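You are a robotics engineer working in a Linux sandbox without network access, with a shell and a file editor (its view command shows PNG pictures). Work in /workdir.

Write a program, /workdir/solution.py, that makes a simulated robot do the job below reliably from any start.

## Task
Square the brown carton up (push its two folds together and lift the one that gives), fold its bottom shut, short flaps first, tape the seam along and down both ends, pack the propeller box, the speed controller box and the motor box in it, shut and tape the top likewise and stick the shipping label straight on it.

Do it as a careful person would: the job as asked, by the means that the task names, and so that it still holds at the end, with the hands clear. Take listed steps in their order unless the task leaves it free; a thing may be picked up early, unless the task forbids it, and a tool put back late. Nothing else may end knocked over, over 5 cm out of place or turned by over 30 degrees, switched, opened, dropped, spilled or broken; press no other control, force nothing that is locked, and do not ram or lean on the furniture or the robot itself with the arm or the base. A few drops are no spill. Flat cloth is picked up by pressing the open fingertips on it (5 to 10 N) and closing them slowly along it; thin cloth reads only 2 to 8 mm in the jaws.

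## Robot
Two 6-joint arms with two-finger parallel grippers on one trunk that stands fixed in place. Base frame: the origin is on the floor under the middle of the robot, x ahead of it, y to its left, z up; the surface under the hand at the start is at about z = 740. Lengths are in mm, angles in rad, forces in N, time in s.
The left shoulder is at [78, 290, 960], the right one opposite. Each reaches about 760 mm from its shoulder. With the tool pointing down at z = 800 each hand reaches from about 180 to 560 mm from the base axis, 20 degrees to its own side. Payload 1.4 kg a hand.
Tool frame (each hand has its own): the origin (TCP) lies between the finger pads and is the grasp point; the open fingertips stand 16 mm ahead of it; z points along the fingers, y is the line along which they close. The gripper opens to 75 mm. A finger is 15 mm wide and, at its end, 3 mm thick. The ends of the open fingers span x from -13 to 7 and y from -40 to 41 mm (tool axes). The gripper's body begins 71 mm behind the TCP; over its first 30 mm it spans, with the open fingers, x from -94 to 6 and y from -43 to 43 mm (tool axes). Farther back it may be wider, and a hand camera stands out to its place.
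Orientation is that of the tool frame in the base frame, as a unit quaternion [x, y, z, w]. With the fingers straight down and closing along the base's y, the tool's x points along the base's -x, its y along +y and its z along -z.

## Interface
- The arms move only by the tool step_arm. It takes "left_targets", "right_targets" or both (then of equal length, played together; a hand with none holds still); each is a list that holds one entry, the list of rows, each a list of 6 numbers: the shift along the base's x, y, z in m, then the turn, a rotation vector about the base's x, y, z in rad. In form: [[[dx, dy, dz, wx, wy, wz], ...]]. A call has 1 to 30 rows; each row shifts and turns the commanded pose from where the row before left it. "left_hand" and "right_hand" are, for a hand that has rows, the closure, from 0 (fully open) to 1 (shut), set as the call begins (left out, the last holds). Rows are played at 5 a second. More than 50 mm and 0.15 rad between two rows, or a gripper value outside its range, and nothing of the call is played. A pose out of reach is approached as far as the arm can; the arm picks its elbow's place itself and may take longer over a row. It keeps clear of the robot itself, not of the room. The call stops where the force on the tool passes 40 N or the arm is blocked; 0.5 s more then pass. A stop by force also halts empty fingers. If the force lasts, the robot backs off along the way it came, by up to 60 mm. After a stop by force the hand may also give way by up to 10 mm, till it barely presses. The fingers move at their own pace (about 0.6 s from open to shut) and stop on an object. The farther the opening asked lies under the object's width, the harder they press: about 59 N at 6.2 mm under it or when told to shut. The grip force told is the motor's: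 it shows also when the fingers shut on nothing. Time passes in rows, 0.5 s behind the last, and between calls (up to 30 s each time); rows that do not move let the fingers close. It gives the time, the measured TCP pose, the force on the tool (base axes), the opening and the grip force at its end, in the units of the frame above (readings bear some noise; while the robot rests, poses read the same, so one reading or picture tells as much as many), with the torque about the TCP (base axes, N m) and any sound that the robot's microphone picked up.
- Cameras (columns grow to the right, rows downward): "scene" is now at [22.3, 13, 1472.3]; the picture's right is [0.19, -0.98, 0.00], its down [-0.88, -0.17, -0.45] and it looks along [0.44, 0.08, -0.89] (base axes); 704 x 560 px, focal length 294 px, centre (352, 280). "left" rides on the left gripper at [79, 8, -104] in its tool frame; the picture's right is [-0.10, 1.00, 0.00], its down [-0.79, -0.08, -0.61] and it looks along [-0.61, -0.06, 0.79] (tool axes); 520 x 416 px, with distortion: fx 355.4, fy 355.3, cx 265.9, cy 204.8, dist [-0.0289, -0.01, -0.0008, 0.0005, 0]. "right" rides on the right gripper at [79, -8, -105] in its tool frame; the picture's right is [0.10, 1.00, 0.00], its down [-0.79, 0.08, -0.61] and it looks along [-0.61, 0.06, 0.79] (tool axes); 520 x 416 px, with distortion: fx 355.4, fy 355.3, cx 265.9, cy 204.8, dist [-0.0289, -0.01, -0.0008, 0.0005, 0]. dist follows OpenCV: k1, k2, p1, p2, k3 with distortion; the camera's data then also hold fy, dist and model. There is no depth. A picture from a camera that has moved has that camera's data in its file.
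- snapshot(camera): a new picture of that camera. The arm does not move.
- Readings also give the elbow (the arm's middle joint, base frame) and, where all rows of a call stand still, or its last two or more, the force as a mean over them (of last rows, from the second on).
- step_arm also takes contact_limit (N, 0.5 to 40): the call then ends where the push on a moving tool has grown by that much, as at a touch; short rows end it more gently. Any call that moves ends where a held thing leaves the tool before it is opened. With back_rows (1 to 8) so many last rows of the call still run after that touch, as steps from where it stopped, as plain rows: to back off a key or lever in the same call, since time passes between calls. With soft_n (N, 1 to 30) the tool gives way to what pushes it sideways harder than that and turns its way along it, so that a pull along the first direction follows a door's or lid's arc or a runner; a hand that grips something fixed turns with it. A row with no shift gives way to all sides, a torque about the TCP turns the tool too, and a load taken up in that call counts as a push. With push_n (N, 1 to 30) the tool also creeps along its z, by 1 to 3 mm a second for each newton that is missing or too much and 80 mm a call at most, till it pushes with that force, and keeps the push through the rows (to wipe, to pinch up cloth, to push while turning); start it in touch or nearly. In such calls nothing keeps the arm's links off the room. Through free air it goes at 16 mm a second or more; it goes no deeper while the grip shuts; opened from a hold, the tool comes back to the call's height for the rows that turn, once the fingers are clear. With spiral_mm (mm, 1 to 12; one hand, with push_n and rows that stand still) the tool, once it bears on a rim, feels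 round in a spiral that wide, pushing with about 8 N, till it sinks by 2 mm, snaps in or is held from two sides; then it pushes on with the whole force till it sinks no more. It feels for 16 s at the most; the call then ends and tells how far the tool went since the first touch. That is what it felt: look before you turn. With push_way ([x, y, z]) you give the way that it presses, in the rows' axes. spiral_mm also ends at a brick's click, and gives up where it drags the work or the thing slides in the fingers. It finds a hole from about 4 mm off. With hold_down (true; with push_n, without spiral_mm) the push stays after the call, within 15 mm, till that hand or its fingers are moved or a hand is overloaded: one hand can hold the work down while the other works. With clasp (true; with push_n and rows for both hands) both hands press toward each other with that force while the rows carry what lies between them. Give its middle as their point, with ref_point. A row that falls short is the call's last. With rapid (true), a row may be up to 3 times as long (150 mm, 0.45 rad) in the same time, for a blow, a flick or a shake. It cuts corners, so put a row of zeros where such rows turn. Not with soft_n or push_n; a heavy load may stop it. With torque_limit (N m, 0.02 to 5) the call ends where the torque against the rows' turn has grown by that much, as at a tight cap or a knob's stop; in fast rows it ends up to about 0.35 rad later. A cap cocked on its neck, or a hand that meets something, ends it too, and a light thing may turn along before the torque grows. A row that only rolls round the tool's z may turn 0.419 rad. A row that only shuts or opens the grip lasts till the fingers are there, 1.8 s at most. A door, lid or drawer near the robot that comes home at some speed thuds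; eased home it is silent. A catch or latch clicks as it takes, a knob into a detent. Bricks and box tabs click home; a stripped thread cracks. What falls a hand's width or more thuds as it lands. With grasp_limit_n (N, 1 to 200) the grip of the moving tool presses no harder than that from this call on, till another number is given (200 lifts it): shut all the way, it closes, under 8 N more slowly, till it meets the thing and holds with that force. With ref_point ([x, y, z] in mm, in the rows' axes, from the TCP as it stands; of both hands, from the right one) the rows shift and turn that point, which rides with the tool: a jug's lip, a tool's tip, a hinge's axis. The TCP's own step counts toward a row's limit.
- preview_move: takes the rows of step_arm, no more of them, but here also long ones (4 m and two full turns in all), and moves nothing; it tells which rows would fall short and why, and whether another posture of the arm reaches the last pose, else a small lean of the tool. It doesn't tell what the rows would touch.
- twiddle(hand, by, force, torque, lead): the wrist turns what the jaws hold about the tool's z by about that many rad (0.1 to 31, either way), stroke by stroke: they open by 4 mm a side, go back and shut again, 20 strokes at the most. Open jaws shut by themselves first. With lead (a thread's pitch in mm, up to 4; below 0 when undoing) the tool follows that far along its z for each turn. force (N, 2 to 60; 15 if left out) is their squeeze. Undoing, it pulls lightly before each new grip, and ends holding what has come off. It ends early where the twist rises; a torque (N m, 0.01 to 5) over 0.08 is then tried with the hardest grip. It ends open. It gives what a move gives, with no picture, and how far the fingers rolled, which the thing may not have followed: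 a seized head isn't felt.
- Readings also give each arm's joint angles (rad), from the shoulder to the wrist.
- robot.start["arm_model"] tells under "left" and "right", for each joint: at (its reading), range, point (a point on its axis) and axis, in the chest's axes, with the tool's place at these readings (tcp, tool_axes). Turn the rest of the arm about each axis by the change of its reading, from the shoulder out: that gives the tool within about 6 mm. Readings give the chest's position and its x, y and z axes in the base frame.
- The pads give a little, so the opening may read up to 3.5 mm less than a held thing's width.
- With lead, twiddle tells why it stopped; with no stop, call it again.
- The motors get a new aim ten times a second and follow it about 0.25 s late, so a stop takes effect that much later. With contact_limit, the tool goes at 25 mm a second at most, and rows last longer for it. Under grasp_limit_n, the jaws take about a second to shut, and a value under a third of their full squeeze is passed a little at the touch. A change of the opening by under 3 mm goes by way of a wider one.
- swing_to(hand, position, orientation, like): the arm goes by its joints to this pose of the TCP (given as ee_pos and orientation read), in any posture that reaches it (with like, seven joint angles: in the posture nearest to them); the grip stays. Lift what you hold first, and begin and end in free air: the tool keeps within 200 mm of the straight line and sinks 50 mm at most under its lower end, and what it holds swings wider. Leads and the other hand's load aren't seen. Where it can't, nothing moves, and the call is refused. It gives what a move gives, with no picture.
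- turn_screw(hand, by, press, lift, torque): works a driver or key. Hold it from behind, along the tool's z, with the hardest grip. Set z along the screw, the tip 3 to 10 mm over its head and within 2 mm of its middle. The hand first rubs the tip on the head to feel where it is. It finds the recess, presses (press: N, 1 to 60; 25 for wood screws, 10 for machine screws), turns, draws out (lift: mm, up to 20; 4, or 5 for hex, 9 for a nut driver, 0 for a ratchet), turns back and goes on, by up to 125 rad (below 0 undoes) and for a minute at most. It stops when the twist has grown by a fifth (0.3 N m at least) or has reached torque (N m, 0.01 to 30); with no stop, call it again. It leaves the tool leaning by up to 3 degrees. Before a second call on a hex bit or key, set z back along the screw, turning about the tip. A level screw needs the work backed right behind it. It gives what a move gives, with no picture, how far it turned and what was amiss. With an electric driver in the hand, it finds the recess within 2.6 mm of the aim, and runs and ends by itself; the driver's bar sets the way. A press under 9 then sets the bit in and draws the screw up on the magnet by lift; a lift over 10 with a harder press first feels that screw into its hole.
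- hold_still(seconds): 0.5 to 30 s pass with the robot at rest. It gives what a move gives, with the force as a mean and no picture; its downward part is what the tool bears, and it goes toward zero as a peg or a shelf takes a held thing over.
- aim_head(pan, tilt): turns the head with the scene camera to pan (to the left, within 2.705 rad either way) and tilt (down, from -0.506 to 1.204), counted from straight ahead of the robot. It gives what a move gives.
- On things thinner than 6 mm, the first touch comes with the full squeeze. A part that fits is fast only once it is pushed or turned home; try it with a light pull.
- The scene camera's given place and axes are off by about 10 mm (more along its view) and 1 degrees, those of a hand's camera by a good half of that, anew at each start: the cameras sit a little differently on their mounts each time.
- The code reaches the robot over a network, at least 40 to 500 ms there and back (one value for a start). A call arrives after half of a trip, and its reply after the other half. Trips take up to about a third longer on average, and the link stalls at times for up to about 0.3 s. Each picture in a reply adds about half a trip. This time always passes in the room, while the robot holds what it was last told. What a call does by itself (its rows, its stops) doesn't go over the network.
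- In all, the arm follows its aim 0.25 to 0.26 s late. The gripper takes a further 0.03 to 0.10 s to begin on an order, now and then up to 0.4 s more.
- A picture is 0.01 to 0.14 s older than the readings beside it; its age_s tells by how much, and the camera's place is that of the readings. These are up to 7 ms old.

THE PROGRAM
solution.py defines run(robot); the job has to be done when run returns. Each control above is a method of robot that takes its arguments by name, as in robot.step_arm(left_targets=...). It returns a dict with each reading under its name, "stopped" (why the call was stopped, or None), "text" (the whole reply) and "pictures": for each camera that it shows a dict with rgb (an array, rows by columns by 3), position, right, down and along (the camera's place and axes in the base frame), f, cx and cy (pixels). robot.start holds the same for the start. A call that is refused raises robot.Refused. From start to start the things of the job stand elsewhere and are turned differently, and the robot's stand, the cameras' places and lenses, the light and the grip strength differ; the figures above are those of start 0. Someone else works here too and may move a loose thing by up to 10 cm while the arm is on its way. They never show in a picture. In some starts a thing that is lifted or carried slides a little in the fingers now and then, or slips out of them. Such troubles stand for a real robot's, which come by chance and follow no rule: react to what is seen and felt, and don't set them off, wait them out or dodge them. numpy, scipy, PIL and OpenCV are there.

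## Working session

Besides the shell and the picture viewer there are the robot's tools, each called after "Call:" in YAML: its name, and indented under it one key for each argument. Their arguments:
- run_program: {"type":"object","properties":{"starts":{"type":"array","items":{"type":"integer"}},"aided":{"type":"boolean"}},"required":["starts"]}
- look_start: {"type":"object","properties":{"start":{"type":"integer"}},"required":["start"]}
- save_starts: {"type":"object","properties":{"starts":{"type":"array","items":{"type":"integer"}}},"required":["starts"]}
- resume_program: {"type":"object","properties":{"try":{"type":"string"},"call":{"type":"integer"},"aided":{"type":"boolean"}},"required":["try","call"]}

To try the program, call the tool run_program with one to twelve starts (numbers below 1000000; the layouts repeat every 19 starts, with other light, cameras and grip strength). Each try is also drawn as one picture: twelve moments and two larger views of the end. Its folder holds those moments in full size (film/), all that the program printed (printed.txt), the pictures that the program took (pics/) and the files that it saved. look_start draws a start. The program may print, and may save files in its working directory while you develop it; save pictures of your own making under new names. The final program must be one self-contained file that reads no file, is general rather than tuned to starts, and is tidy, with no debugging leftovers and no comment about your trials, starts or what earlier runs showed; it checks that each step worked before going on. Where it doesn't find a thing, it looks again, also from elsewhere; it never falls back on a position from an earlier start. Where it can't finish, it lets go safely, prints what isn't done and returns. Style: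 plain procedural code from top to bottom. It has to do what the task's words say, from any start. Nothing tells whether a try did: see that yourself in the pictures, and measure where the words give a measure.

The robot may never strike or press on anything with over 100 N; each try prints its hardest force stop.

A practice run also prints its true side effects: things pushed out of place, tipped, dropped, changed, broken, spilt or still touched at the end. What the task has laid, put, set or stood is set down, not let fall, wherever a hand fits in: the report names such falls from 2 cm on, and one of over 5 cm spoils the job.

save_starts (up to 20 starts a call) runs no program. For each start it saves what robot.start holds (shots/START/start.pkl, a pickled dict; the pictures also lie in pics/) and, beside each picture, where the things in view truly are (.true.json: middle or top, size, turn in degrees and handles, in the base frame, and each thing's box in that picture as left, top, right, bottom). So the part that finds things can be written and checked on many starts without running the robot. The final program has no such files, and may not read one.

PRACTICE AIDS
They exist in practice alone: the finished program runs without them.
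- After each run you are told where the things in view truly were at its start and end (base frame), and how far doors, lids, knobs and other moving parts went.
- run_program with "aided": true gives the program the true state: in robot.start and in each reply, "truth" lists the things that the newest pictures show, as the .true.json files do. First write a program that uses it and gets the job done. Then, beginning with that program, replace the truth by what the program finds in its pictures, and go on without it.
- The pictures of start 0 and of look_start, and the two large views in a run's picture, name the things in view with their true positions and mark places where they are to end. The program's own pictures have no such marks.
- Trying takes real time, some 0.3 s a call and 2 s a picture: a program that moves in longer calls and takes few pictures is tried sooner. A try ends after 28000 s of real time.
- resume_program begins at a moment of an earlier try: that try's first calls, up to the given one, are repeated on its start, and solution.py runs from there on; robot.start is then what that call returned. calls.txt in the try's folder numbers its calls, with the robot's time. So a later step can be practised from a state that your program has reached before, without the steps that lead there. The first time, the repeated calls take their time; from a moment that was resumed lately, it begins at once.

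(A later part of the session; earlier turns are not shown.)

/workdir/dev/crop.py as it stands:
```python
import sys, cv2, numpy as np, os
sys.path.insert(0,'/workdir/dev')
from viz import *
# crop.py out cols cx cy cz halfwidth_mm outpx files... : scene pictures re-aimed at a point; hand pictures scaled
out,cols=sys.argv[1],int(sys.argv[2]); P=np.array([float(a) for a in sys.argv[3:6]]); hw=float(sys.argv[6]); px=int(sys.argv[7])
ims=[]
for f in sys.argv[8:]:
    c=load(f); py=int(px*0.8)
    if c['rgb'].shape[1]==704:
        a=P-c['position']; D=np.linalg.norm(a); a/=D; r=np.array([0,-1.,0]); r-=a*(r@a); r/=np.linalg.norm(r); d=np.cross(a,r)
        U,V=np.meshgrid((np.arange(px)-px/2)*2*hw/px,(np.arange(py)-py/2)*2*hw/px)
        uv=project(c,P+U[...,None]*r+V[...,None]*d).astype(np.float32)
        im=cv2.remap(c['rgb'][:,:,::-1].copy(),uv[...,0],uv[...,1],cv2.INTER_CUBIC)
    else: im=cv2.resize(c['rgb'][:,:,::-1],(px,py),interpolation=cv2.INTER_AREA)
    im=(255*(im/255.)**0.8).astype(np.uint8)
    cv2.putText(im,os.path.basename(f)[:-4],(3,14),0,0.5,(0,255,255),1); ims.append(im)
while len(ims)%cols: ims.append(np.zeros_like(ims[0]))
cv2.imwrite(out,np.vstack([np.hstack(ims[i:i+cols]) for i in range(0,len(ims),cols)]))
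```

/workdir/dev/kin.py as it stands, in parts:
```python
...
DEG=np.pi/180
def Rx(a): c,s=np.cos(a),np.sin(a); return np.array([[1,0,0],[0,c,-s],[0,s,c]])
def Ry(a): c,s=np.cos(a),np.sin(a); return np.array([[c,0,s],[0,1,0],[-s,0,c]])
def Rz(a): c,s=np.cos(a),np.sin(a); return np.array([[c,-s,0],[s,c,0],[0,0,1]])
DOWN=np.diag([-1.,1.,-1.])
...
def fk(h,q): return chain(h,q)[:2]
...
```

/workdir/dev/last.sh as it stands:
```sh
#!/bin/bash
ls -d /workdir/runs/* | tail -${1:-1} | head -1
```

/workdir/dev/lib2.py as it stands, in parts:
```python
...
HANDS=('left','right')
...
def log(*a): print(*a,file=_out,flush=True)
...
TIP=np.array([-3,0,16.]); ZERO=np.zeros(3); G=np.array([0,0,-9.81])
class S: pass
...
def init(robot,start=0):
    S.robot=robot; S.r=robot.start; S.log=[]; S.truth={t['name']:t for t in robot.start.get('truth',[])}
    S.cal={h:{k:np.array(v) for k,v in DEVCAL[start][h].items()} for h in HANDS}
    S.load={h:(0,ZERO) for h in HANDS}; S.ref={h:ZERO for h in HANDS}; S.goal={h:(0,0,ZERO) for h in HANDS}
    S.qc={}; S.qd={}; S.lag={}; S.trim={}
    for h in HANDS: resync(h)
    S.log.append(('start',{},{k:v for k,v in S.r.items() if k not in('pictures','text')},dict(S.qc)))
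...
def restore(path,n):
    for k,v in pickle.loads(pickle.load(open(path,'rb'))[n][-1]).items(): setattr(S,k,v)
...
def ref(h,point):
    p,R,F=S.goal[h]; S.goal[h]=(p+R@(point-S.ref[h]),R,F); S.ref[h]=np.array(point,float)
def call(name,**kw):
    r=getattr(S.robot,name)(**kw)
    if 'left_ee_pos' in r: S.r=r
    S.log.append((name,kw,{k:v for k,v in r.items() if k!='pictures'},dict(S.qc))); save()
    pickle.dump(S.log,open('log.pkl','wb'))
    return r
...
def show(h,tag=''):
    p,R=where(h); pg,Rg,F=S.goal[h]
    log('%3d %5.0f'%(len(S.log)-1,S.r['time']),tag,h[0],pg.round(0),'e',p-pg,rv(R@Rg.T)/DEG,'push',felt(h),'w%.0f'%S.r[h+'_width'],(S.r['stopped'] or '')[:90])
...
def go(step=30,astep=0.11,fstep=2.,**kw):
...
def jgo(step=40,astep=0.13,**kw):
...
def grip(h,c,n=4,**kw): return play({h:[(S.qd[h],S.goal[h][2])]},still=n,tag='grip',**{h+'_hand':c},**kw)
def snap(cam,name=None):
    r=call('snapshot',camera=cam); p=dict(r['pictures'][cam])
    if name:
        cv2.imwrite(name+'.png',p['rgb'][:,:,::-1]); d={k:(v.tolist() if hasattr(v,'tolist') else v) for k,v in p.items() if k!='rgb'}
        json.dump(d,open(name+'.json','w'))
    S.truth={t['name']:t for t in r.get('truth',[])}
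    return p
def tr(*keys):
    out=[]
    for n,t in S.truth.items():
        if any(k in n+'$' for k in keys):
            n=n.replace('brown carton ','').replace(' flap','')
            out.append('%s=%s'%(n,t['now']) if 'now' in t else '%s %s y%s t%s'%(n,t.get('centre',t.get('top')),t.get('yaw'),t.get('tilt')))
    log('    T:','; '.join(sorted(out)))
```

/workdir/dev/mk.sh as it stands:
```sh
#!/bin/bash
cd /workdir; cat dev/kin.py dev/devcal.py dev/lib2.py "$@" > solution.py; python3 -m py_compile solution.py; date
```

```bash
cd /workdir; cat > dev/e5.py <<'E'
def RL(a): return Rx(-a*DEG)@DOWN   # pointing to -y
def RR(a): return Rx(a*DEG)@DOWN    # pointing to +y
def look(n=None):
    snap('scene',n); tr('wall','carton$'); 
def run(robot):
    init(robot)
    call('aim_head',pan=-0.4,tilt=1.1)
    R=Rz(10*DEG)@DOWN
    jgo(right=([340,-466,860],R),left=([350,45,830],Ry(-25*DEG)@DOWN),right_hand=.3,left_hand=1)
    go(right=([340,-466,785],),step=12); grip('right',1)
    go(right=[([340,-466,805],),([290,-640,805],),([290,-640,783],)],step=20); grip('right',.3)
    go(right=([290,-640,900],))
    ref('left',TIP)
    go(left=([365,45,744],),step=8); go(left=([365,-45,744],),step=12); go(left=([365,-30,800],))
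    look('a0')
    c=S.truth['brown carton']['centre']; ya=c[1]+105; yc=ya-350
    ref('right',TIP); k=0
    for g,wl,wr,F in ((45,0,6,20),(45,0,6,28),(55,0,4.5,30),(45,0,9,26),(45,0,3,26),(45,2.5,6,26),(30,0,10,22)):
        ref('left',TIP+[0,wl/2+3,0]); ref('right',TIP-[0,wr/2+3,0])
        jgo(left=([365,ya+18,770],RL(g)),right=([365,yc-18,770],RR(g)),left_hand=1-wl/75,right_hand=1-wr/75)
        go(left=([365,ya+18,740],None,[0,0,-1]),right=([365,yc-18,740],None,[0,0,-1]),step=4)
        dl=(wl+6)*np.cos(g*DEG); dr=(wr+6)*np.cos(g*DEG)
        go(left=([365,ya+dl,740],None,[0,-4,-1]),right=([365,yc-dr,740],None,[0,4,-1]),step=3)
        snap('left','l%d'%k); snap('right','r%d'%k)
        go(left=([365,ya+dl,741],None,[0,-12,0]),right=([365,yc-dr,741],None,[0,12,0]))
        go(left=([365,ya+dl,755],None,[0,-12,0]),right=([365,yc-dr,760],None,[0,12,0]),step=3)
        go(left=(None,None,[0,-F,0]),right=(None,None,[0,F,0]),still=3); look('b%d'%k)
        snap('left','ll%d'%k); snap('right','rr%d'%k)
        if S.truth.get('brown carton back wall',{'now':178})['now']<170: return
        go(left=(None,None,[0,-10,0]),right=(None,None,[0,10,0]))
        go(left=([365,ya+dl,742],None,[0,-8,0]),right=([365,yc-dr,742],None,[0,8,0]),step=4)
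        go(left=(None,None),right=(None,None))
        go(left=([365,ya+25,760],),right=([365,yc-25,760],),step=8)
        for h in HANDS:
            p,R=fk(h,S.qc[h]); t=call('swing_to',hand=h,position=p.tolist(),orientation=Rot.from_matrix(R).as_quat().tolist())
            show(h,'swing')
        look(); c=S.truth['brown carton']['centre']; ya=c[1]+105; yc=ya-350; k+=1
E
dev/mk.sh dev/e5.py
```

```text
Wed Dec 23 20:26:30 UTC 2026
```

Call:
run_program:
  starts: [0]
  aided: true

```text
start 0: the program ran to its end; ended at 46 s after 22 calls; force stops 0; side effects: spares carton right is still touched; spares carton back is still touched; spares carton left is still touched; picture: runs/009_start0/film.png
truly, at the start (base frame, mm): brown carton middle [365.0, -80.0, 742.0], turned -90.0 degrees; propeller box middle [365.0, 155.0, 754.0], turned -93.0 degrees; brown carton inside top [323.0, -80.0, 813.0], turned -90.0 degrees; speed controller box middle [222.0, 278.0, 753.0], turned 2.0 degrees; motor box middle [237.0, 108.0, 761.0], turned -65.0 degrees; shipping label middle [468.0, 150.0, 815.0], turned -90.0 degrees; brown carton left bottom flap middle [285.0, -45.0, 748.0], turned to 0.0 degrees (shut 90.0, open 0.0); brown carton left wall middle [365.0, -45.0, 748.0], turned to 2.0 degrees (shut 90.0, open 0.0); brown carton front bottom flap middle [281.0, -80.0, 742.0], turned to 0.0 degrees (shut 90.0, open 0.0); brown carton left top flap middle [445.0, -45.0, 748.0], turned to 0.0 degrees (shut 90.0, open 0.0); brown carton front top flap middle [449.0, -80.0, 742.0], turned to 0.0 degrees (shut 90.0, open 0.0); brown carton back bottom flap middle [281.0, -220.0, 751.0], turned to 0.0 degrees (shut 90.0, open 0.0);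 brown carton back wall middle [365.0, -220.0, 751.0], turned to 178.0 degrees (shut 90.0, open 0.0); brown carton back top flap middle [449.0, -220.0, 751.0], turned to 0.0 degrees (shut 90.0, open 0.0); label feeder middle [501.0, 150.0, 777.0], turned -90.0 degrees; carton leaflet middle [699.0, -150.0, 873.0], turned -90.0 degrees
truly, at the end (base frame, mm): brown carton middle [358.0, -121.0, 744.0], turned -90.0 degrees; propeller box middle [365.0, 155.0, 754.0], turned -93.0 degrees; brown carton inside top [316.0, -122.0, 815.0], turned -90.0 degrees; speed controller box middle [222.0, 278.0, 753.0], turned 2.0 degrees; motor box middle [237.0, 108.0, 761.0], turned -65.0 degrees; shipping label middle [468.0, 150.0, 815.0], turned -90.0 degrees; brown carton left wall middle [358.0, -82.0, 770.0], turned to 18.2 degrees (shut 90.0, open 0.0); brown carton right wall middle [360.0, -293.0, 763.0], turned to 18.2 degrees (shut 90.0, open 0.0); brown carton right bottom flap middle [280.0, -294.0, 762.0], turned to -0.0 degrees (shut 90.0, open 0.0); brown carton left top flap middle [438.0, -81.0, 770.0], turned to 0.0 degrees (shut 90.0, open 0.0); brown carton left bottom flap middle [278.0, -83.0, 770.0], turned to 0.0 degrees (shut 90.0, open 0.0); brown carton back wall middle [359.0, -254.0, 789.0], turned to 161.8 degrees (shut 90.0, open 0.0); brown carton right top flap middle [440.0, -292.0, 763.0], turned to 0.0 degrees (shut 90.0, open 0.0); brown carton back bottom flap middle [276.0, -255.0, 789.0], turned to 0.0 degrees (shut 90.0, open 0.0); brown carton front top flap middle [442.0, -120.0, 744.0], turned to 0.6 degrees (shut 90.0, open 0.0); brown carton front bottom flap middle [274.0, -121.0, 744.0], turned to 0.1 degrees (shut 90.0,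 open 0.0)
truly, parts that move: brown carton left bottom flap turns from 90 (shut) to 0 (open) degrees: 0 at the start, 0 to 0 on the way, 0 at the end; brown carton left wall turns from 90 (shut) to 0 (open) degrees: 2 at the start, 2 to 18.2 on the way, 18.2 at the end; brown carton front bottom flap turns from 90 (shut) to 0 (open) degrees: 0 at the start, 0 to 0.1 on the way, 0.1 at the end; brown carton left top flap turns from 90 (shut) to 0 (open) degrees: 0 at the start, 0 to 0 on the way, 0 at the end; brown carton front top flap turns from 90 (shut) to 0 (open) degrees: 0 at the start, 0 to 0.6 on the way, 0.6 at the end; brown carton back bottom flap turns from 90 (shut) to 0 (open) degrees: 0 at the start, 0 to 0 on the way, 0 at the end; brown carton back wall turns from 90 (shut) to 0 (open) degrees: 178 at the start, 161.8 to 178 on the way, 161.8 at the end; brown carton back top flap turns from 90 (shut) to 0 (open) degrees: 0 at the start, 0 to 0 on the way, 0 at the end
```

```bash
cd /workdir; d=$(dev/last.sh); echo $d; cut -c1-170 $d/out.txt
```

```text
/workdir/runs/009_start0
  2     5  l [350.  45. 830.] e [-1.7  0.6 -3.5] [0.2 0.3 0.3] push [-0.1  0.4  1.5] w0 
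  2     5  r [ 340. -466.  860.] e [-1.3 -1.8 -1.2] [-0.8 -0.1 -0.4] push [-0.1  0.6  0.7] w53 
  3     8  r [ 340. -466.  785.] e [-1.9 -2.5 -0.8] [-0.6  0.4  0. ] push [0.3 0.7 0.7] w53 
  4    10 grip r [ 340. -466.  785.] e [-2.6 -2.7 -1.7] [-0.4  0.4  0.5] push [0.5 1.  1.6] w22 
  5    14  r [ 290. -640.  783.] e [-4.7 -0.7  1.3] [-0.1  1.1  0.7] push [ 0.7  0.1 -0.7] w22 
  6    17 grip r [ 290. -640.  783.] e [-5.5 -1.   2.1] [-0.1  1.1  0.6] push [ 0.9  0.2 -0.7] w53 
  7    19  r [ 290. -640.  900.] e [-3.2 -2.   0.9] [-0.5  0.8  0.7] push [ 0.4  0.4 -0.6] w53 
  8    22  l [365.  45. 744.] e [-1.6  0.9  1.2] [ 0.4 -0.  -0.2] push [ 0.8 -0.1 -1.8] w0 
  9    25  l [365. -45. 744.] e [-3.  35.5  2.1] [7.7 0.5 1. ] push [ 1.1 -4.8 -5.3] w0 
 10    27  l [365. -30. 800.] e [-1.8  1.4  0.3] [ 0.4 -0.  -0.5] push [ 0.4  0.  -0.7] w0 
    T: back wall=178.0; brown carton [365.0, -124.0, 742.0] y-88.0 t0; left wall=2.0
 12    31  l [365.  -1. 770.] e [-0.9  0.5 -0. ] [ 0.2 -0.3 -0.3] push [0.1 0.2 0.4] w0 
 12    31  r [ 365. -387.  770.] e [-0.1  0.6 -1.8] [-0.2  0.3  0. ] push [ 0.1 -0.7  1. ] w7 
 13    33  l [365.  -1. 740.] e [-5.3  1.8  0.7] [ 0.2  0.5 -0.5] push [ 0.7 -0.4 -1.2] w0 
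 13    33  r [ 365. -387.  740.] e [-0.2  1.6  0.1] [ 0.1  0.4 -0.2] push [-0.  -0.7 -0.5] w7 
 14    36  l [365. -15. 740.] e [ 3.3 -1.9  4. ] [-1.1 -0.6 -0.1] push [-0.4 -4.4 -2.2] w0 
 14    36  r [ 365. -377.  740.] e [-1.5  0.8  0.5] [ 0.6  0.3 -0.7] push [-0.1  5.2 -2.4] w7 
 17    39  l [365. -15. 741.] e [ 4.8 -2.5  3.1] [-0.8 -0.9  0.3] push [ -0.7 -11.5  -0.2] w0 
 17    39  r [ 365. -377.  741.] e [-2.7  0.4 -2.1] [-0.   0.7 -0.3] push [ 0.2 12.3  0.3] w6 
 18    42  l [365. -15. 755.] e [-0.8  0.3 -6.4] [0.1 0.8 0.2] push [ -0.3 -11.8   0.4] w0 
 18    42  r [ 365. -377.  760.] e [-9.2  4.3  0.1] [ 1.1  2.5 -0.3] push [ 1.1 12.2 -0.3] w6 
 19    44  l [365. -15. 755.] e [-1.1  1.1 -7.8] [0.7 0.8 0.6] push [ -0.3 -19.4   1. ] w0 
 19    44  r [ 365. -377.  760.] e [-14.    9.3   9.7] [ 2.3  4.2 -0.4] push [ 1.8 20.1 -2. ] w6 
    T: back wall=162.6; brown carton [358.0, -121.0, 744.0] y-89.0 t1; left wall=17.4; right wall=17.4
```

```bash
cd /workdir
cat runs/009_start0/calls.txt | cut -c1-100 | tail -8; cat > dev/e6.py <<'E'
def RL(a): return Rx(-a*DEG)@DOWN   # pointing to -y
def RR(a): return Rx(a*DEG)@DOWN    # pointing to +y
def look(n=None):
    snap('scene',n); tr('wall','carton$'); 
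def run(robot):
    init(robot); restore('/workdir/runs/009_start0/log.pkl',19)
    ref('left',TIP+[0,-3,0]); ref('right',TIP+[0,6,0])
    A=np.array([362,-17,745.]); 
    def C(t): return A+[0,-212-140*np.cos(t*DEG),140*np.sin(t*DEG)]
    go(left=(A,None,[0,-3,0]),right=(C(25),None,[0,3,0]),step=4); look('a0')
    for t in (45,):
        go(left=(A,None,[0,-1,0]),right=(C(t),None,[0,1,0]),step=8); look('a%d'%t)
    snap('left','l0'); snap('right','r0')
    go(right=(C(45)+[0,-30,-10],),step=5); look('b45'); call('hold_still',seconds=5); look()
    for t in (90,110,130):
        go(right=([ (C(a)+[0,-2,-25*np.sin(a*DEG)],RR(50)) for a in range(40,t+1,10)]),step=12); look('a%d'%t)
        snap('left','l%d'%t); snap('right','r%d'%t)
        go(right=([ (C(a)+[0,-15,-25*np.sin(a*DEG)],RR(50)) for a in range(t,39,-10)]),step=12); look('b%d'%t)
        call('hold_still',seconds=8); look()
E
dev/mk.sh dev/e6.py
```

```text
15 36.0 s snapshot
16 36.7 s snapshot
17 39.0 s step_arm
18 41.6 s step_arm
19 44.0 s step_arm
20 44.4 s snapshot
21 45.1 s snapshot
22 45.8 s snapshot
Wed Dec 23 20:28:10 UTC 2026
```

Call:
resume_program:
  try: "009_start0"
  call: 19
  aided: true

```text
start 0: the program ran to its end; ended at 130 s after 34 calls; force stops 0; side effects: spares carton left is still touched; picture: runs/010_start0/film.png
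truly, at the start (base frame, mm): brown carton middle [365.0, -80.0, 742.0], turned -90.0 degrees; propeller box middle [365.0, 155.0, 754.0], turned -93.0 degrees; brown carton inside top [323.0, -80.0, 813.0], turned -90.0 degrees; speed controller box middle [222.0, 278.0, 753.0], turned 2.0 degrees; motor box middle [237.0, 108.0, 761.0], turned -65.0 degrees; shipping label middle [468.0, 150.0, 815.0], turned -90.0 degrees; brown carton left bottom flap middle [285.0, -45.0, 748.0], turned to 0.0 degrees (shut 90.0, open 0.0); brown carton left wall middle [365.0, -45.0, 748.0], turned to 2.0 degrees (shut 90.0, open 0.0); brown carton front bottom flap middle [281.0, -80.0, 742.0], turned to 0.0 degrees (shut 90.0, open 0.0); brown carton left top flap middle [445.0, -45.0, 748.0], turned to 0.0 degrees (shut 90.0, open 0.0); brown carton front top flap middle [449.0, -80.0, 742.0], turned to 0.0 degrees (shut 90.0, open 0.0); brown carton back bottom flap middle [281.0, -220.0, 751.0], turned to 0.0 degrees (shut 90.0, open 0.0); brown carton back wall middle [365.0, -220.0, 751.0], turned to 178.0 degrees (shut 90.0, open 0.0); brown carton back top flap middle [449.0, -220.0, 751.0], turned to 0.0 degrees (shut 90.0, open 0.0); label feeder middle [501.0, 150.0, 777.0], turned -90.0 degrees; carton leaflet middle [699.0, -150.0, 873.0], turned -90.0 degrees
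truly, at the end (base frame, mm): brown carton middle [363.0, -124.0, 742.0], turned -88.0 degrees; propeller box middle [365.0, 155.0, 754.0], turned -93.0 degrees; brown carton inside top [321.0, -125.0, 813.0], turned -88.0 degrees; speed controller box middle [222.0, 278.0, 753.0], turned 2.0 degrees; motor box middle [237.0, 108.0, 761.0], turned -65.0 degrees; shipping label middle [468.0, 150.0, 815.0], turned -90.0 degrees; brown carton left wall middle [362.0, -88.0, 752.0], turned to 5.5 degrees (shut 90.0, open 0.0); brown carton right wall middle [369.0, -299.0, 748.0], turned to 5.5 degrees (shut 90.0, open 0.0); brown carton left top flap middle [442.0, -86.0, 752.0], turned to 0.0 degrees (shut 90.0, open 0.0); brown carton left bottom flap middle [282.0, -91.0, 752.0], turned to 0.0 degrees (shut 90.0, open 0.0); brown carton right bottom flap middle [289.0, -301.0, 748.0], turned to -0.0 degrees (shut 90.0, open 0.0); brown carton back wall middle [368.0, -263.0, 759.0], turned to 174.5 degrees (shut 90.0, open 0.0); brown carton right top flap middle [449.0, -296.0, 748.0], turned to -0.0 degrees (shut 90.0, open 0.0); brown carton front top flap middle [447.0, -121.0, 742.0], turned to 0.5 degrees (shut 90.0, open 0.0); brown carton back bottom flap middle [284.0, -266.0, 759.0], turned to 0.0 degrees (shut 90.0, open 0.0); brown carton front bottom flap middle [279.0, -127.0, 742.0], turned to 0.1 degrees (shut 90.0, open 0.0)
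truly, parts that move: brown carton left bottom flap turns from 90 (shut) to 0 (open) degrees: 0 at the start, 0 to 0 on the way, 0 at the end; brown carton left wall turns from 90 (shut) to 0 (open) degrees: 2 at the start, 2 to 29.2 on the way, 5.5 at the end; brown carton front bottom flap turns from 90 (shut) to 0 (open) degrees: 0 at the start, 0 to 0.1 on the way, 0.1 at the end; brown carton left top flap turns from 90 (shut) to 0 (open) degrees: 0 at the start, 0 to 0 on the way, 0 at the end; brown carton front top flap turns from 90 (shut) to 0 (open) degrees: 0 at the start, 0 to 0.6 on the way, 0.5 at the end; brown carton back bottom flap turns from 90 (shut) to 0 (open) degrees: 0 at the start, 0 to 0 on the way, 0 at the end; brown carton back wall turns from 90 (shut) to 0 (open) degrees: 178 at the start, 150.9 to 178 on the way, 174.5 at the end; brown carton back top flap turns from 90 (shut) to 0 (open) degrees: 0 at the start, 0 to 0 on the way, 0 at the end
```

```bash
cd /workdir; d=$(dev/last.sh); echo $d; cut -c1-170 $d/out.txt
```

```text
/workdir/runs/010_start0
  1    47  l [362. -17. 745.] e [ 0.5 -1.2  6.2] [-1.   0.4  0.3] push [ 0.1 -4.  -1.9] w0 
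  1    47  r [ 362. -356.  804.] e [-9.8  2.5  2.2] [ 1.1  3.  -0.3] push [ 1.6  3.9 -1.6] w7 
    T: back wall=160.9; brown carton [360.0, -120.0, 747.0] y-90.0 t3; left wall=19.1
  3    50  l [362. -17. 745.] e [ 0.5 -0.6  6.3] [-1.1  0.5  0.3] push [-0.  -2.4 -2.4] w0 
  3    50  r [ 362. -328.  844.] e [ -4.4 -10.3  -3.4] [-1.5  0.6 -0.2] push [ 0.7  6.4 -3.1] w7 
    T: back wall=151.6; brown carton [362.0, -120.0, 751.0] y-89.0 t5; left wall=28.4
  7    55  r [ 362. -358.  834.] e [-0.5 -0.7  0.8] [0.  0.  0.4] push [ 0.3  0.1 -0.2] w7 
    T: back wall=174.6; brown carton [363.0, -121.0, 742.0] y-88.0 t0; left wall=5.4; right wall=5.4
    T: back wall=174.6; brown carton [363.0, -122.0, 742.0] y-88.0 t0; left wall=5.4; right wall=5.4
 11    67  r [ 362. -231.  860.] e [-0.5 -0.4 -3.3] [ 0.1  0.3 -0.1] push [-0.1  0.3  0.2] w7 
    T: back wall=174.6; brown carton [363.0, -122.0, 742.0] y-88.0 t0; left wall=5.5; right wall=5.4
 15    73  r [ 362. -351.  819.] e [ 0.6 -1.   0.6] [-0.1 -0.3  0.3] push [ 0.1  0.1 -0.2] w7 
    T: back wall=174.6; brown carton [363.0, -122.0, 742.0] y-88.0 t0; left wall=5.5
    T: back wall=174.6; brown carton [363.0, -123.0, 742.0] y-88.0 t0; left wall=5.5
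 19    88  r [ 362. -183.  853.] e [ 0.2 -0.4 -2.8] [-0.2  0.3 -0.1] push [-0.2 -0.1  0.4] w7 
    T: back wall=174.5; brown carton [363.0, -123.0, 742.0] y-88.0 t0; left wall=5.5
 23    95  r [ 362. -351.  819.] e [-0.3 -0.6  0.7] [-0.  -0.3  0.4] push [ 0.2  0.1 -0.1] w7 
    T: back wall=174.5; brown carton [363.0, -123.0, 742.0] y-88.0 t0; left wall=5.5
    T: back wall=174.5; brown carton [363.0, -123.0, 742.0] y-88.0 t0; left wall=5.5
 27   112  r [ 362. -141.  833.] e [-2.2 -0.3 -2.3] [-0.1  0.5  0. ] push [ 0.2 -0.   0.3] w7 
    T: back wall=174.5; brown carton [363.0, -123.0, 742.0] y-88.0 t0; left wall=5.5
 31   120  r [ 362. -351.  819.] e [-1.2 -0.1  0.5] [-0.2 -0.2  0.3] push [0.1 0.1 0.1] w7 
    T: back wall=174.5; brown carton [363.0, -124.0, 742.0] y-88.0 t0; left wall=5.5
    T: back wall=174.5; brown carton [363.0, -124.0, 742.0] y-88.0 t0; left wall=5.5
```

```bash
cd /workdir; cat > dev/e6.py <<'E'
def RL(a): return Rx(-a*DEG)@DOWN   # pointing to -y
def RR(a): return Rx(a*DEG)@DOWN    # pointing to +y
def look(n=None):
    snap('scene',n); tr('wall','carton$'); 
def run(robot):
    init(robot); restore('/workdir/runs/009_start0/log.pkl',19)
    ref('left',TIP+[0,-3,0]); ref('right',TIP+[0,6,0])
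    A=np.array([362,-17,745.]); 
    def C(t): return A+[0,-212-140*np.cos(t*DEG),140*np.sin(t*DEG)]
    def to(t,F,**kw):
        d=A-C(t); d/=np.linalg.norm(d)
        go(left=(A,None,[0,-F*d[1],-1]),right=(C(t),None,F*d+[0,0,-1]),step=8,**kw)
    for t,F in ((20,7),(30,7),(45,7),(60,7),(75,6),(90,6),(105,6),(120,6)):
        to(t,F,still=2); look('a%d'%t)
        if t in (60,90): snap('left','l%d'%t); snap('right','r%d'%t)
    for t,F in ((105,4),(90,3),(75,2),(60,1),(45,0),(30,0)):
        to(t,F,still=2); look('b%d'%t)
E
dev/mk.sh dev/e6.py
```

```text
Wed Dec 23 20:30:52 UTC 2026
```

Call:
resume_program:
  try: "009_start0"
  call: 19
  aided: true

```text
start 0: the program ran to its end; ended at 90 s after 32 calls; force stops 0; side effects: spares carton left is still touched; picture: runs/011_start0/film.png
truly, at the start (base frame, mm): brown carton middle [365.0, -80.0, 742.0], turned -90.0 degrees; propeller box middle [365.0, 155.0, 754.0], turned -93.0 degrees; brown carton inside top [323.0, -80.0, 813.0], turned -90.0 degrees; speed controller box middle [222.0, 278.0, 753.0], turned 2.0 degrees; motor box middle [237.0, 108.0, 761.0], turned -65.0 degrees; shipping label middle [468.0, 150.0, 815.0], turned -90.0 degrees; brown carton left bottom flap middle [285.0, -45.0, 748.0], turned to 0.0 degrees (shut 90.0, open 0.0); brown carton left wall middle [365.0, -45.0, 748.0], turned to 2.0 degrees (shut 90.0, open 0.0); brown carton front bottom flap middle [281.0, -80.0, 742.0], turned to 0.0 degrees (shut 90.0, open 0.0); brown carton left top flap middle [445.0, -45.0, 748.0], turned to 0.0 degrees (shut 90.0, open 0.0); brown carton front top flap middle [449.0, -80.0, 742.0], turned to 0.0 degrees (shut 90.0, open 0.0); brown carton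 back bottom flap middle [281.0, -220.0, 751.0], turned to 0.0 degrees (shut 90.0, open 0.0); brown carton back wall middle [365.0, -220.0, 751.0], turned to 178.0 degrees (shut 90.0, open 0.0); brown carton back top flap middle [449.0, -220.0, 751.0], turned to 0.0 degrees (shut 90.0, open 0.0); label feeder middle [501.0, 150.0, 777.0], turned -90.0 degrees; carton leaflet middle [699.0, -150.0, 873.0], turned -90.0 degrees
truly, at the end (base frame, mm): brown carton middle [359.0, -94.0, 742.0], turned -91.0 degrees; propeller box middle [365.0, 155.0, 754.0], turned -93.0 degrees; brown carton inside top [317.0, -94.0, 813.0], turned -91.0 degrees; speed controller box middle [222.0, 278.0, 753.0], turned 2.0 degrees; motor box middle [237.0, 108.0, 761.0], turned -65.0 degrees; shipping label middle [468.0, 150.0, 815.0], turned -90.0 degrees; brown carton left wall middle [360.0, -59.0, 748.0], turned to 2.0 degrees (shut 90.0, open 0.0); brown carton left bottom flap middle [280.0, -58.0, 748.0], turned to 0.1 degrees (shut 90.0, open 0.0); brown carton left top flap middle [440.0, -60.0, 748.0], turned to -0.0 degrees (shut 90.0, open 0.0); brown carton front bottom flap middle [275.0, -93.0, 742.0], turned to 0.1 degrees (shut 90.0, open 0.0); brown carton front top flap middle [443.0, -95.0, 742.0], turned to 0.4 degrees (shut 90.0, open 0.0); brown carton right wall middle [357.0, -269.0, 744.0], turned to 2.0 degrees (shut 90.0, open 0.0); brown carton right top flap middle [437.0, -270.0, 744.0], turned to 0.0 degrees (shut 90.0, open 0.0); brown carton right bottom flap middle [277.0, -268.0, 744.0], turned to -0.0 degrees (shut 90.0, open 0.0); brown carton back wall middle [358.0, -234.0, 751.0], turned to 178.0 degrees (shut 90.0, open 0.0); brown carton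 back top flap middle [441.0, -235.0, 751.0], turned to 0.0 degrees (shut 90.0, open 0.0)
truly, parts that move: brown carton left bottom flap turns from 90 (shut) to 0 (open) degrees: 0 at the start, 0 to 0.1 on the way, 0.1 at the end; brown carton left wall turns from 90 (shut) to 0 (open) degrees: 2 at the start, 2 to 17.2 on the way, 2 at the end; brown carton front bottom flap turns from 90 (shut) to 0 (open) degrees: 0 at the start, 0 to 0.1 on the way, 0.1 at the end; brown carton left top flap turns from 90 (shut) to 0 (open) degrees: 0 at the start, 0 to 0 on the way, -0 at the end; brown carton front top flap turns from 90 (shut) to 0 (open) degrees: 0 at the start, 0 to 0.6 on the way, 0.4 at the end; brown carton back bottom flap turns from 90 (shut) to 0 (open) degrees: 0 at the start, 0 to 0 on the way, 0 at the end; brown carton back wall turns from 90 (shut) to 0 (open) degrees: 178 at the start, 162.8 to 178 on the way, 178 at the end; brown carton back top flap turns from 90 (shut) to 0 (open) degrees: 0 at the start, 0 to 0 on the way, 0 at the end
```

```bash
cd /workdir; d=$(dev/last.sh); echo $d; cut -c1-170 $d/out.txt; python3 dev/crop.py /tmp/a.png 4 362 -150 800 260 420 $d/a{30,60,90,120}.png $d/b{90,60}.png $d/l90.png $d/r90.png
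```

```text
/workdir/runs/011_start0
  1    47  l [362. -17. 745.] e [  1.3 -24.6  16.9] [-4.8 -2.7 -2. ] push [-0.5  2.7  0.8] w0 
  1    47  r [ 362. -361.  793.] e [-12.2  28.6   9.6] [ 5.7  5.7 -1. ] push [ 1.5 -2.3  0.7] w7 
    T: back wall=178.0; brown carton [359.0, -94.0, 742.0] y-91.0 t0; left wall=2.0; right wall=2.0
  3    50  l [362. -17. 745.] e [  0.8 -24.2  16.3] [-4.7 -2.6 -2. ] push [-0.5  2.8  0.9] w0 
  3    50  r [ 362. -350.  815.] e [-7.8 21.7  4.1] [ 4.7  3.8 -0.9] push [ 0.6  0.2 -0.2] w7 
    T: back wall=178.0; brown carton [359.0, -94.0, 742.0] y-91.0 t0; left wall=2.0; right wall=2.0
  5    53  l [362. -17. 745.] e [  0.7 -23.   14.9] [-4.5 -2.5 -1.9] push [-0.5  2.5  0.7] w0 
  5    53  r [ 362. -328.  844.] e [-7.4 19.5  1.7] [ 4.4  3.6 -0.8] push [ 0.4  0.4 -0.7] w7 
    T: back wall=178.0; brown carton [359.0, -94.0, 742.0] y-91.0 t0; left wall=2.0; right wall=2.0
  7    56  l [362. -17. 745.] e [  0.3 -22.9  14.8] [-4.5 -2.3 -1.9] push [-0.5  2.6  0.7] w0 
  7    56  r [ 362. -299.  866.] e [-3.1 13.8 -2.5] [ 3.   1.8 -0.2] push [-0.3  1.  -0.6] w7 
    T: back wall=178.0; brown carton [359.0, -94.0, 742.0] y-91.0 t0; left wall=2.0; right wall=2.0
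 11    60  l [362. -17. 745.] e [ -0.3 -17.1  10. ] [-3.3 -1.6 -1.2] push [-0.4  1.9  0.6] w0 
 11    60  r [ 362. -265.  880.] e [-2.4  9.9 -5.1] [1.7 1.5 0.4] push [-0.   0.   0.1] w7 
    T: back wall=178.0; brown carton [359.0, -94.0, 742.0] y-91.0 t0; left wall=2.0; right wall=2.0
 13    63  l [362. -17. 745.] e [ -0.4 -17.1  10.1] [-3.3 -1.6 -1.2] push [-0.4  2.2  0.6] w0 
 13    63  r [ 362. -229.  885.] e [-3.5  6.1 -7.2] [0.8 1.2 0.2] push [-0.3  1.2 -0.7] w7 
    T: back wall=178.0; brown carton [359.0, -94.0, 742.0] y-91.0 t0; left wall=2.0; right wall=2.0
 17    68  l [362. -17. 745.] e [ -1.9 -16.3   8.8] [-3.  -1.2 -1.2] push [-0.2  2.2  0.6] w0 
 17    68  r [ 362. -193.  880.] e [-3.   3.9 -9. ] [0.4 0.9 0.4] push [-0.6  1.7 -1.4] w7 
    T: back wall=178.0; brown carton [359.0, -94.0, 742.0] y-91.0 t0; left wall=2.0
 19    71  l [362. -17. 745.] e [ -1.5 -16.    8.8] [-3.  -1.2 -1.2] push [-0.2  2.2  0.5] w0 
 19    71  r [ 362. -159.  866.] e [-4.4  3.9 -9.1] [0.3 1.  0.4] push [-0.5  1.1 -1.5] w7 
    T: back wall=178.0; brown carton [359.0, -94.0, 742.0] y-91.0 t0; left wall=2.0
 21    74  l [362. -17. 745.] e [  0.2 -14.    8.7] [-3.  -1.2 -0.9] push [-0.5  2.2 -0.4] w0 
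 21    74  r [ 362. -193.  880.] e [-3.2  2.9 -4.9] [0.4 0.6 1.2] push [ 0.4  0.9 -1.2] w7 
    T: back wall=178.0; brown carton [359.0, -94.0, 742.0] y-91.0 t0; left wall=2.0
 23    77  l [362. -17. 745.] e [  0.  -13.7   8.4] [-2.9 -1.1 -0.9] push [-0.4  2.8 -0.4] w0 
 23    77  r [ 362. -229.  885.] e [-2.7  1.6 -4.1] [-0.1  0.5  1. ] push [ 0.6  0.6 -0.3] w7 
    T: back wall=178.0; brown carton [359.0, -94.0, 742.0] y-91.0 t0; left wall=2.0
 25    80  l [362. -17. 745.] e [  0.9 -12.9   8.5] [-2.9 -1.1 -0.7] push [-0.5  2.9 -0.9] w0 
 25    80  r [ 362. -265.  880.] e [-1.9  0.9 -2.6] [0.1 0.3 0.8] push [ 0.5  0.7 -0.6] w7 
    T: back wall=178.0; brown carton [359.0, -94.0, 742.0] y-91.0 t0; left wall=2.0
 27    83  l [362. -17. 745.] e [  1.3 -10.8   8.2] [-2.8 -0.8 -0.5] push [-0.5  2.5 -1.7] w0 
 27    83  r [ 362. -299.  866.] e [-1.2 -0.2 -2.8] [0.1 0.1 0.8] push [ 0.5  0.5 -0.6] w7 
    T: back wall=178.0; brown carton [359.0, -94.0, 742.0] y-91.0 t0; left wall=2.0
 29    86  l [362. -17. 745.] e [  0.2 -10.3   7.8] [-2.6 -0.4 -0.5] push [-0.3  3.2 -1.7] w0 
 29    86  r [ 362. -328.  844.] e [-0.4 -3.3 -3.3] [-0.7  0.1  0.8] push [ 0.6  0.2 -0.2] w7 
    T: back wall=178.0; brown carton [359.0, -94.0, 742.0] y-91.0 t0; left wall=2.0
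 31    89  l [362. -17. 745.] e [ 1.  -9.7  8. ] [-2.6 -0.4 -0.4] push [-0.4  2.7 -2. ] w0 
 31    89  r [ 362. -350.  815.] e [ 2.5 -3.7 -4.8] [-1.  -1.   0.6] push [-0.2  0.1  0.3] w7 
    T: back wall=178.0; brown carton [359.0, -94.0, 742.0] y-91.0 t0; left wall=2.0
```

View /tmp/a.png

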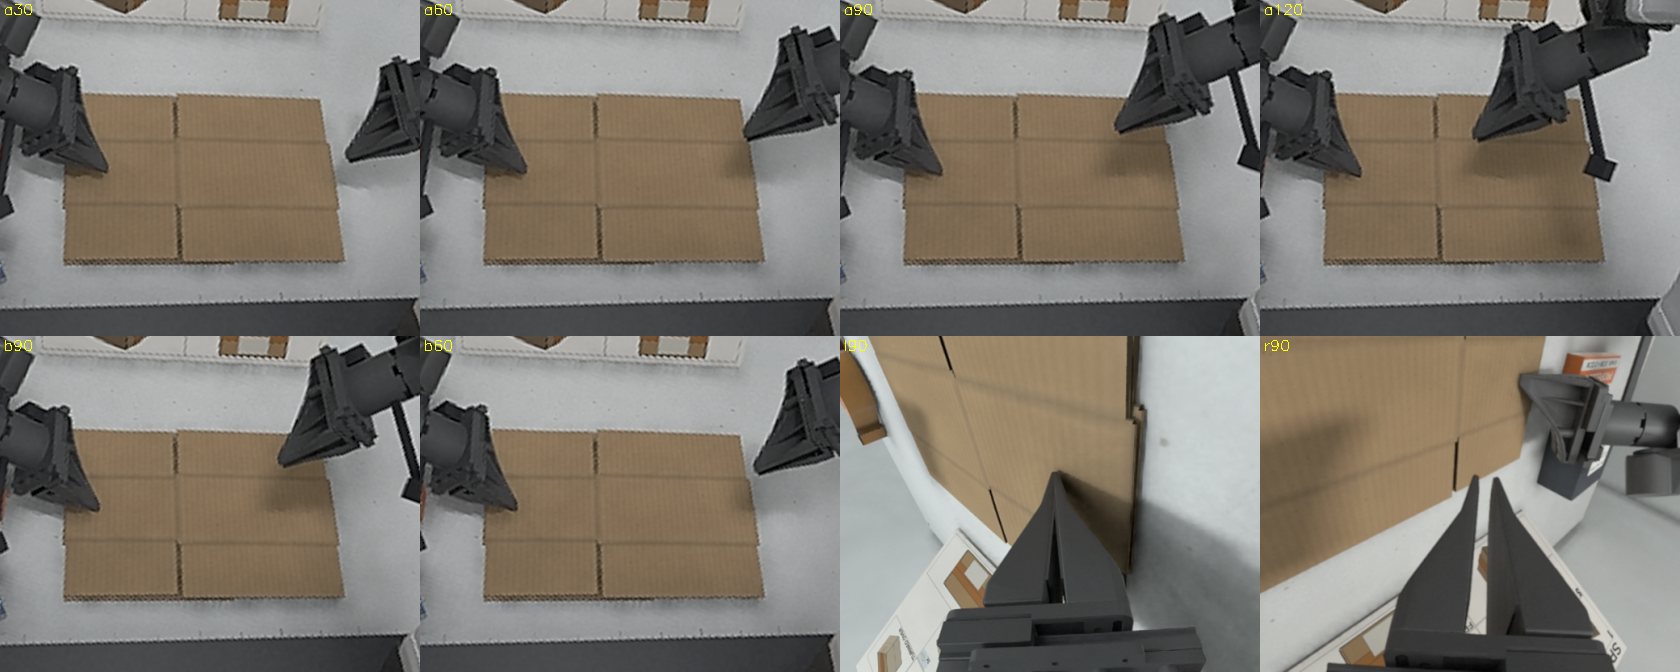

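```bash
cd /workdir; cat > dev/zoom.py <<'E'
import sys, cv2, numpy as np, os
# zoom.py out cols u v half scale files
out,cols,u,v,hw,sc=sys.argv[1],int(sys.argv[2]),int(sys.argv[3]),int(sys.argv[4]),int(sys.argv[5]),float(sys.argv[6]); ims=[]
for f in sys.argv[7:]:
    im=cv2.imread(f)[max(0,v-hw):v+hw,u-hw:u+hw]; im=cv2.resize(im,None,fx=sc,fy=sc,interpolation=cv2.INTER_CUBIC)
    im=(255*(im/255.)**0.7).astype(np.uint8); cv2.putText(im,os.path.basename(f)[:-4],(3,14),0,0.5,(0,255,255),1); ims.append(im)
while len(ims)%cols: ims.append(np.zeros_like(ims[0]))
cv2.imwrite(out,np.vstack([np.hstack(ims[i:i+cols]) for i in range(0,len(ims),cols)]))
E
python3 dev/zoom.py /tmp/a.png 3 268 150 70 3.6 runs/009_start0/{l0,ll0}.png runs/010_start0/l0.png runs/009_start0/{r0,rr0}.png runs/010_start0/r0.png
```

```text
(no output)
```

View /tmp/a.png

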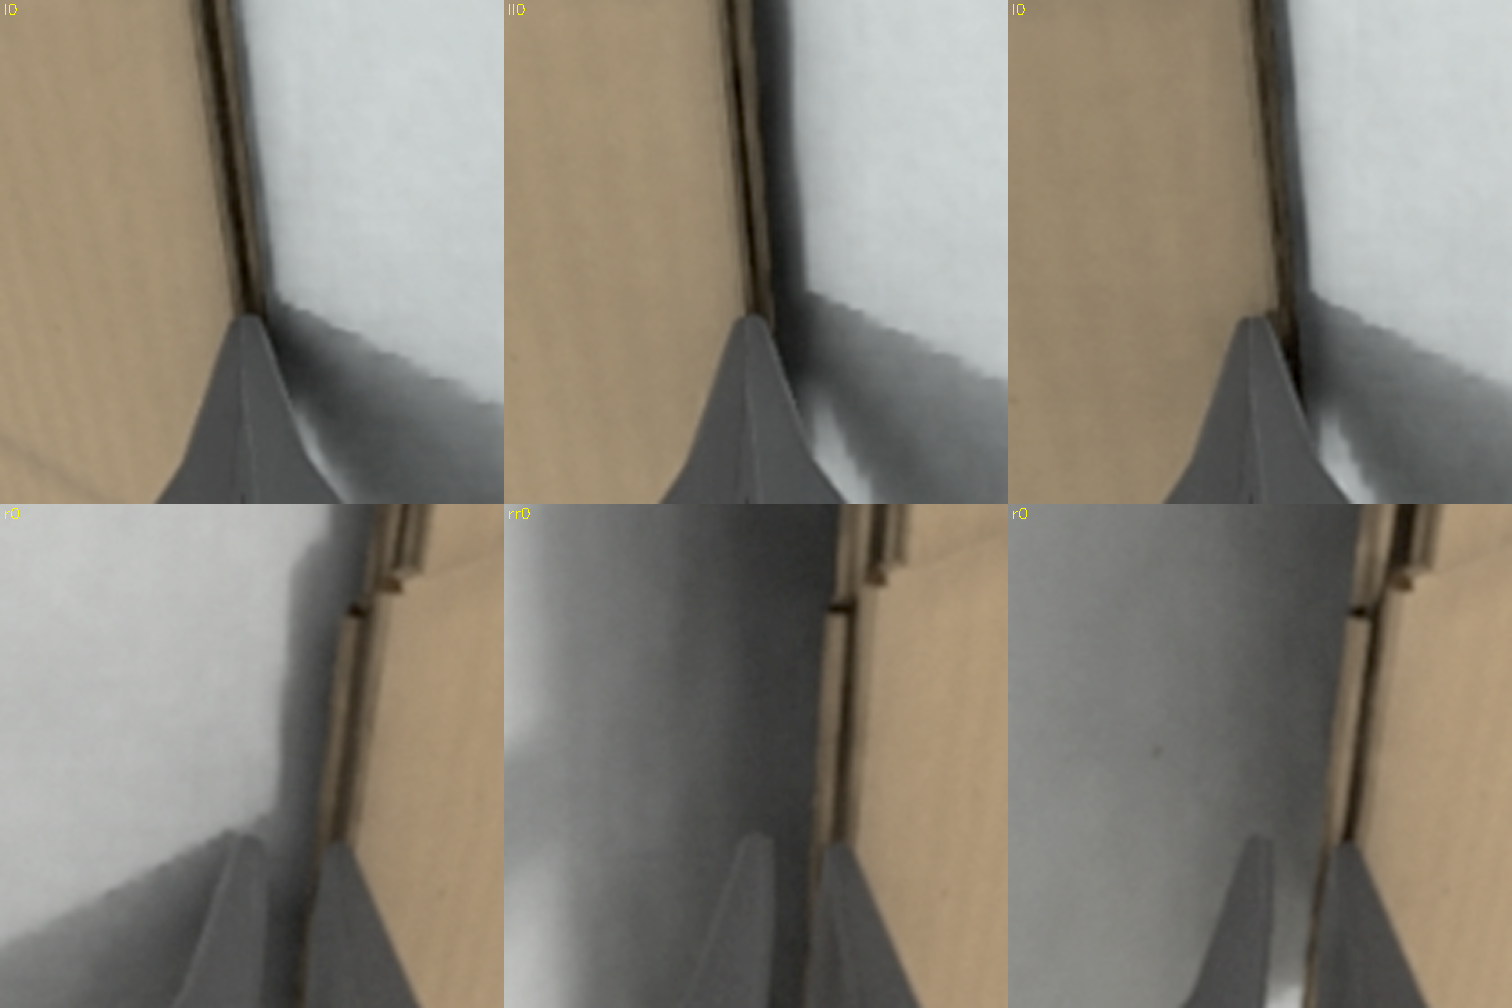

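```bash
cd /workdir; cat > dev/e6.py <<'E'
def RL(a): return Rx(-a*DEG)@DOWN   # pointing to -y
def RR(a): return Rx(a*DEG)@DOWN    # pointing to +y
def look(n=None):
    snap('scene',n); tr('wall','carton$'); 
def run(robot):
    init(robot); restore('/workdir/runs/009_start0/log.pkl',14)
    ref('right',TIP+[0,6,0])
    A=np.array([365,-19,743.7]); L=np.array([365,-15,740.])
    def C(t): return A+[0,-210-140*np.cos(t*DEG),140*np.sin(t*DEG)]
    def to(t,F,**kw):
        d=A-C(t); d/=np.linalg.norm(d)
        go(left=(L,None,[0,-F*d[1],-3]),right=(C(t),None,F*d),step=6,**kw)
    to(2,6); to(8,6)
    for F in (6,9,12,15,18):
        to(8,F,still=3); look()
        if S.truth['brown carton left wall']['now']>4: break
    for t,F in ((14,12),(20,9),(30,7),(45,7),(60,7),(75,6),(90,6),(105,6),(120,6)):
        to(t,F,still=2); look('a%d'%t)
        if t in (60,90): snap('left','l%d'%t); snap('right','r%d'%t)
    for t,F in ((105,4),(90,3),(75,2),(60,1),(45,0),(30,0)):
        to(t,F,still=2); look('b%d'%t)
E
dev/mk.sh dev/e6.py
```

```text
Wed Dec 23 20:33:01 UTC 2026
```

Call:
resume_program:
  try: "009_start0"
  call: 14
  aided: true

```text
start 0: the program ran to its end; ended at 105 s after 46 calls; force stops 0; side effects: none; picture: runs/012_start0/film.png
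truly, at the start (base frame, mm): brown carton middle [365.0, -80.0, 742.0], turned -90.0 degrees; propeller box middle [365.0, 155.0, 754.0], turned -93.0 degrees; brown carton inside top [323.0, -80.0, 813.0], turned -90.0 degrees; speed controller box middle [222.0, 278.0, 753.0], turned 2.0 degrees; motor box middle [237.0, 108.0, 761.0], turned -65.0 degrees; shipping label middle [468.0, 150.0, 815.0], turned -90.0 degrees; brown carton left bottom flap middle [285.0, -45.0, 748.0], turned to 0.0 degrees (shut 90.0, open 0.0); brown carton left wall middle [365.0, -45.0, 748.0], turned to 2.0 degrees (shut 90.0, open 0.0); brown carton front bottom flap middle [281.0, -80.0, 742.0], turned to 0.0 degrees (shut 90.0, open 0.0); brown carton left top flap middle [445.0, -45.0, 748.0], turned to 0.0 degrees (shut 90.0, open 0.0); brown carton front top flap middle [449.0, -80.0, 742.0], turned to 0.0 degrees (shut 90.0, open 0.0); brown carton back bottom flap middle [281.0, -220.0, 751.0], turned to 0.0 degrees (shut 90.0, open 0.0); brown carton back wall middle [365.0, -220.0, 751.0], turned to 178.0 degrees (shut 90.0, open 0.0); brown carton back top flap middle [449.0, -220.0, 751.0], turned to 0.0 degrees (shut 90.0, open 0.0); label feeder middle [501.0, 150.0, 777.0], turned -90.0 degrees; carton leaflet middle [699.0, -150.0, 873.0], turned -90.0 degrees
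truly, at the end (base frame, mm): brown carton middle [361.0, -131.0, 768.0], turned -89.0 degrees; propeller box middle [365.0, 155.0, 754.0], turned -93.0 degrees; brown carton inside top [319.0, -150.0, 838.0], turned -89.0 degrees; speed controller box middle [222.0, 278.0, 753.0], turned 2.0 degrees; motor box middle [237.0, 108.0, 761.0], turned -65.0 degrees; shipping label middle [468.0, 150.0, 815.0], turned -90.0 degrees; brown carton right wall middle [363.0, -294.0, 778.0], turned to 45.5 degrees (shut 90.0, open 0.0); brown carton left wall middle [361.0, -89.0, 834.0], turned to 45.5 degrees (shut 90.0, open 0.0); brown carton right bottom flap middle [283.0, -295.0, 778.0], turned to -0.0 degrees (shut 90.0, open 0.0); brown carton right top flap middle [443.0, -293.0, 778.0], turned to -0.0 degrees (shut 90.0, open 0.0); brown carton back wall middle [362.0, -252.0, 844.0], turned to 134.5 degrees (shut 90.0, open 0.0); brown carton left top flap middle [441.0, -89.0, 834.0], turned to 1.3 degrees (shut 90.0, open 0.0); brown carton back bottom flap middle [279.0, -253.0, 844.0], turned to 0.0 degrees (shut 90.0, open 0.0); brown carton left bottom flap middle [281.0, -90.0, 834.0], turned to 0.0 degrees (shut 90.0, open 0.0); brown carton back top flap middle [446.0, -251.0, 844.0], turned to 0.0 degrees (shut 90.0, open 0.0); brown carton front bottom flap middle [277.0, -132.0, 769.0], turned to 0.3 degrees (shut 90.0, open 0.0)
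truly, parts that move: brown carton left bottom flap turns from 90 (shut) to 0 (open) degrees: 0 at the start, 0 to 0 on the way, 0 at the end; brown carton left wall turns from 90 (shut) to 0 (open) degrees: 2 at the start, 2 to 132.2 on the way, 45.5 at the end; brown carton front bottom flap turns from 90 (shut) to 0 (open) degrees: 0 at the start, 0 to 0.3 on the way, 0.3 at the end; brown carton left top flap turns from 90 (shut) to 0 (open) degrees: 0 at the start, 0 to 2.7 on the way, 1.3 at the end; brown carton front top flap turns from 90 (shut) to 0 (open) degrees: 0 at the start, 0 to 0.1 on the way, 0.1 at the end; brown carton back bottom flap turns from 90 (shut) to 0 (open) degrees: 0 at the start, 0 to 0 on the way, 0 at the end; brown carton back wall turns from 90 (shut) to 0 (open) degrees: 178 at the start, 47.8 to 178 on the way, 134.5 at the end; brown carton back top flap turns from 90 (shut) to 0 (open) degrees: 0 at the start, 0 to 0 on the way, 0 at the end
```

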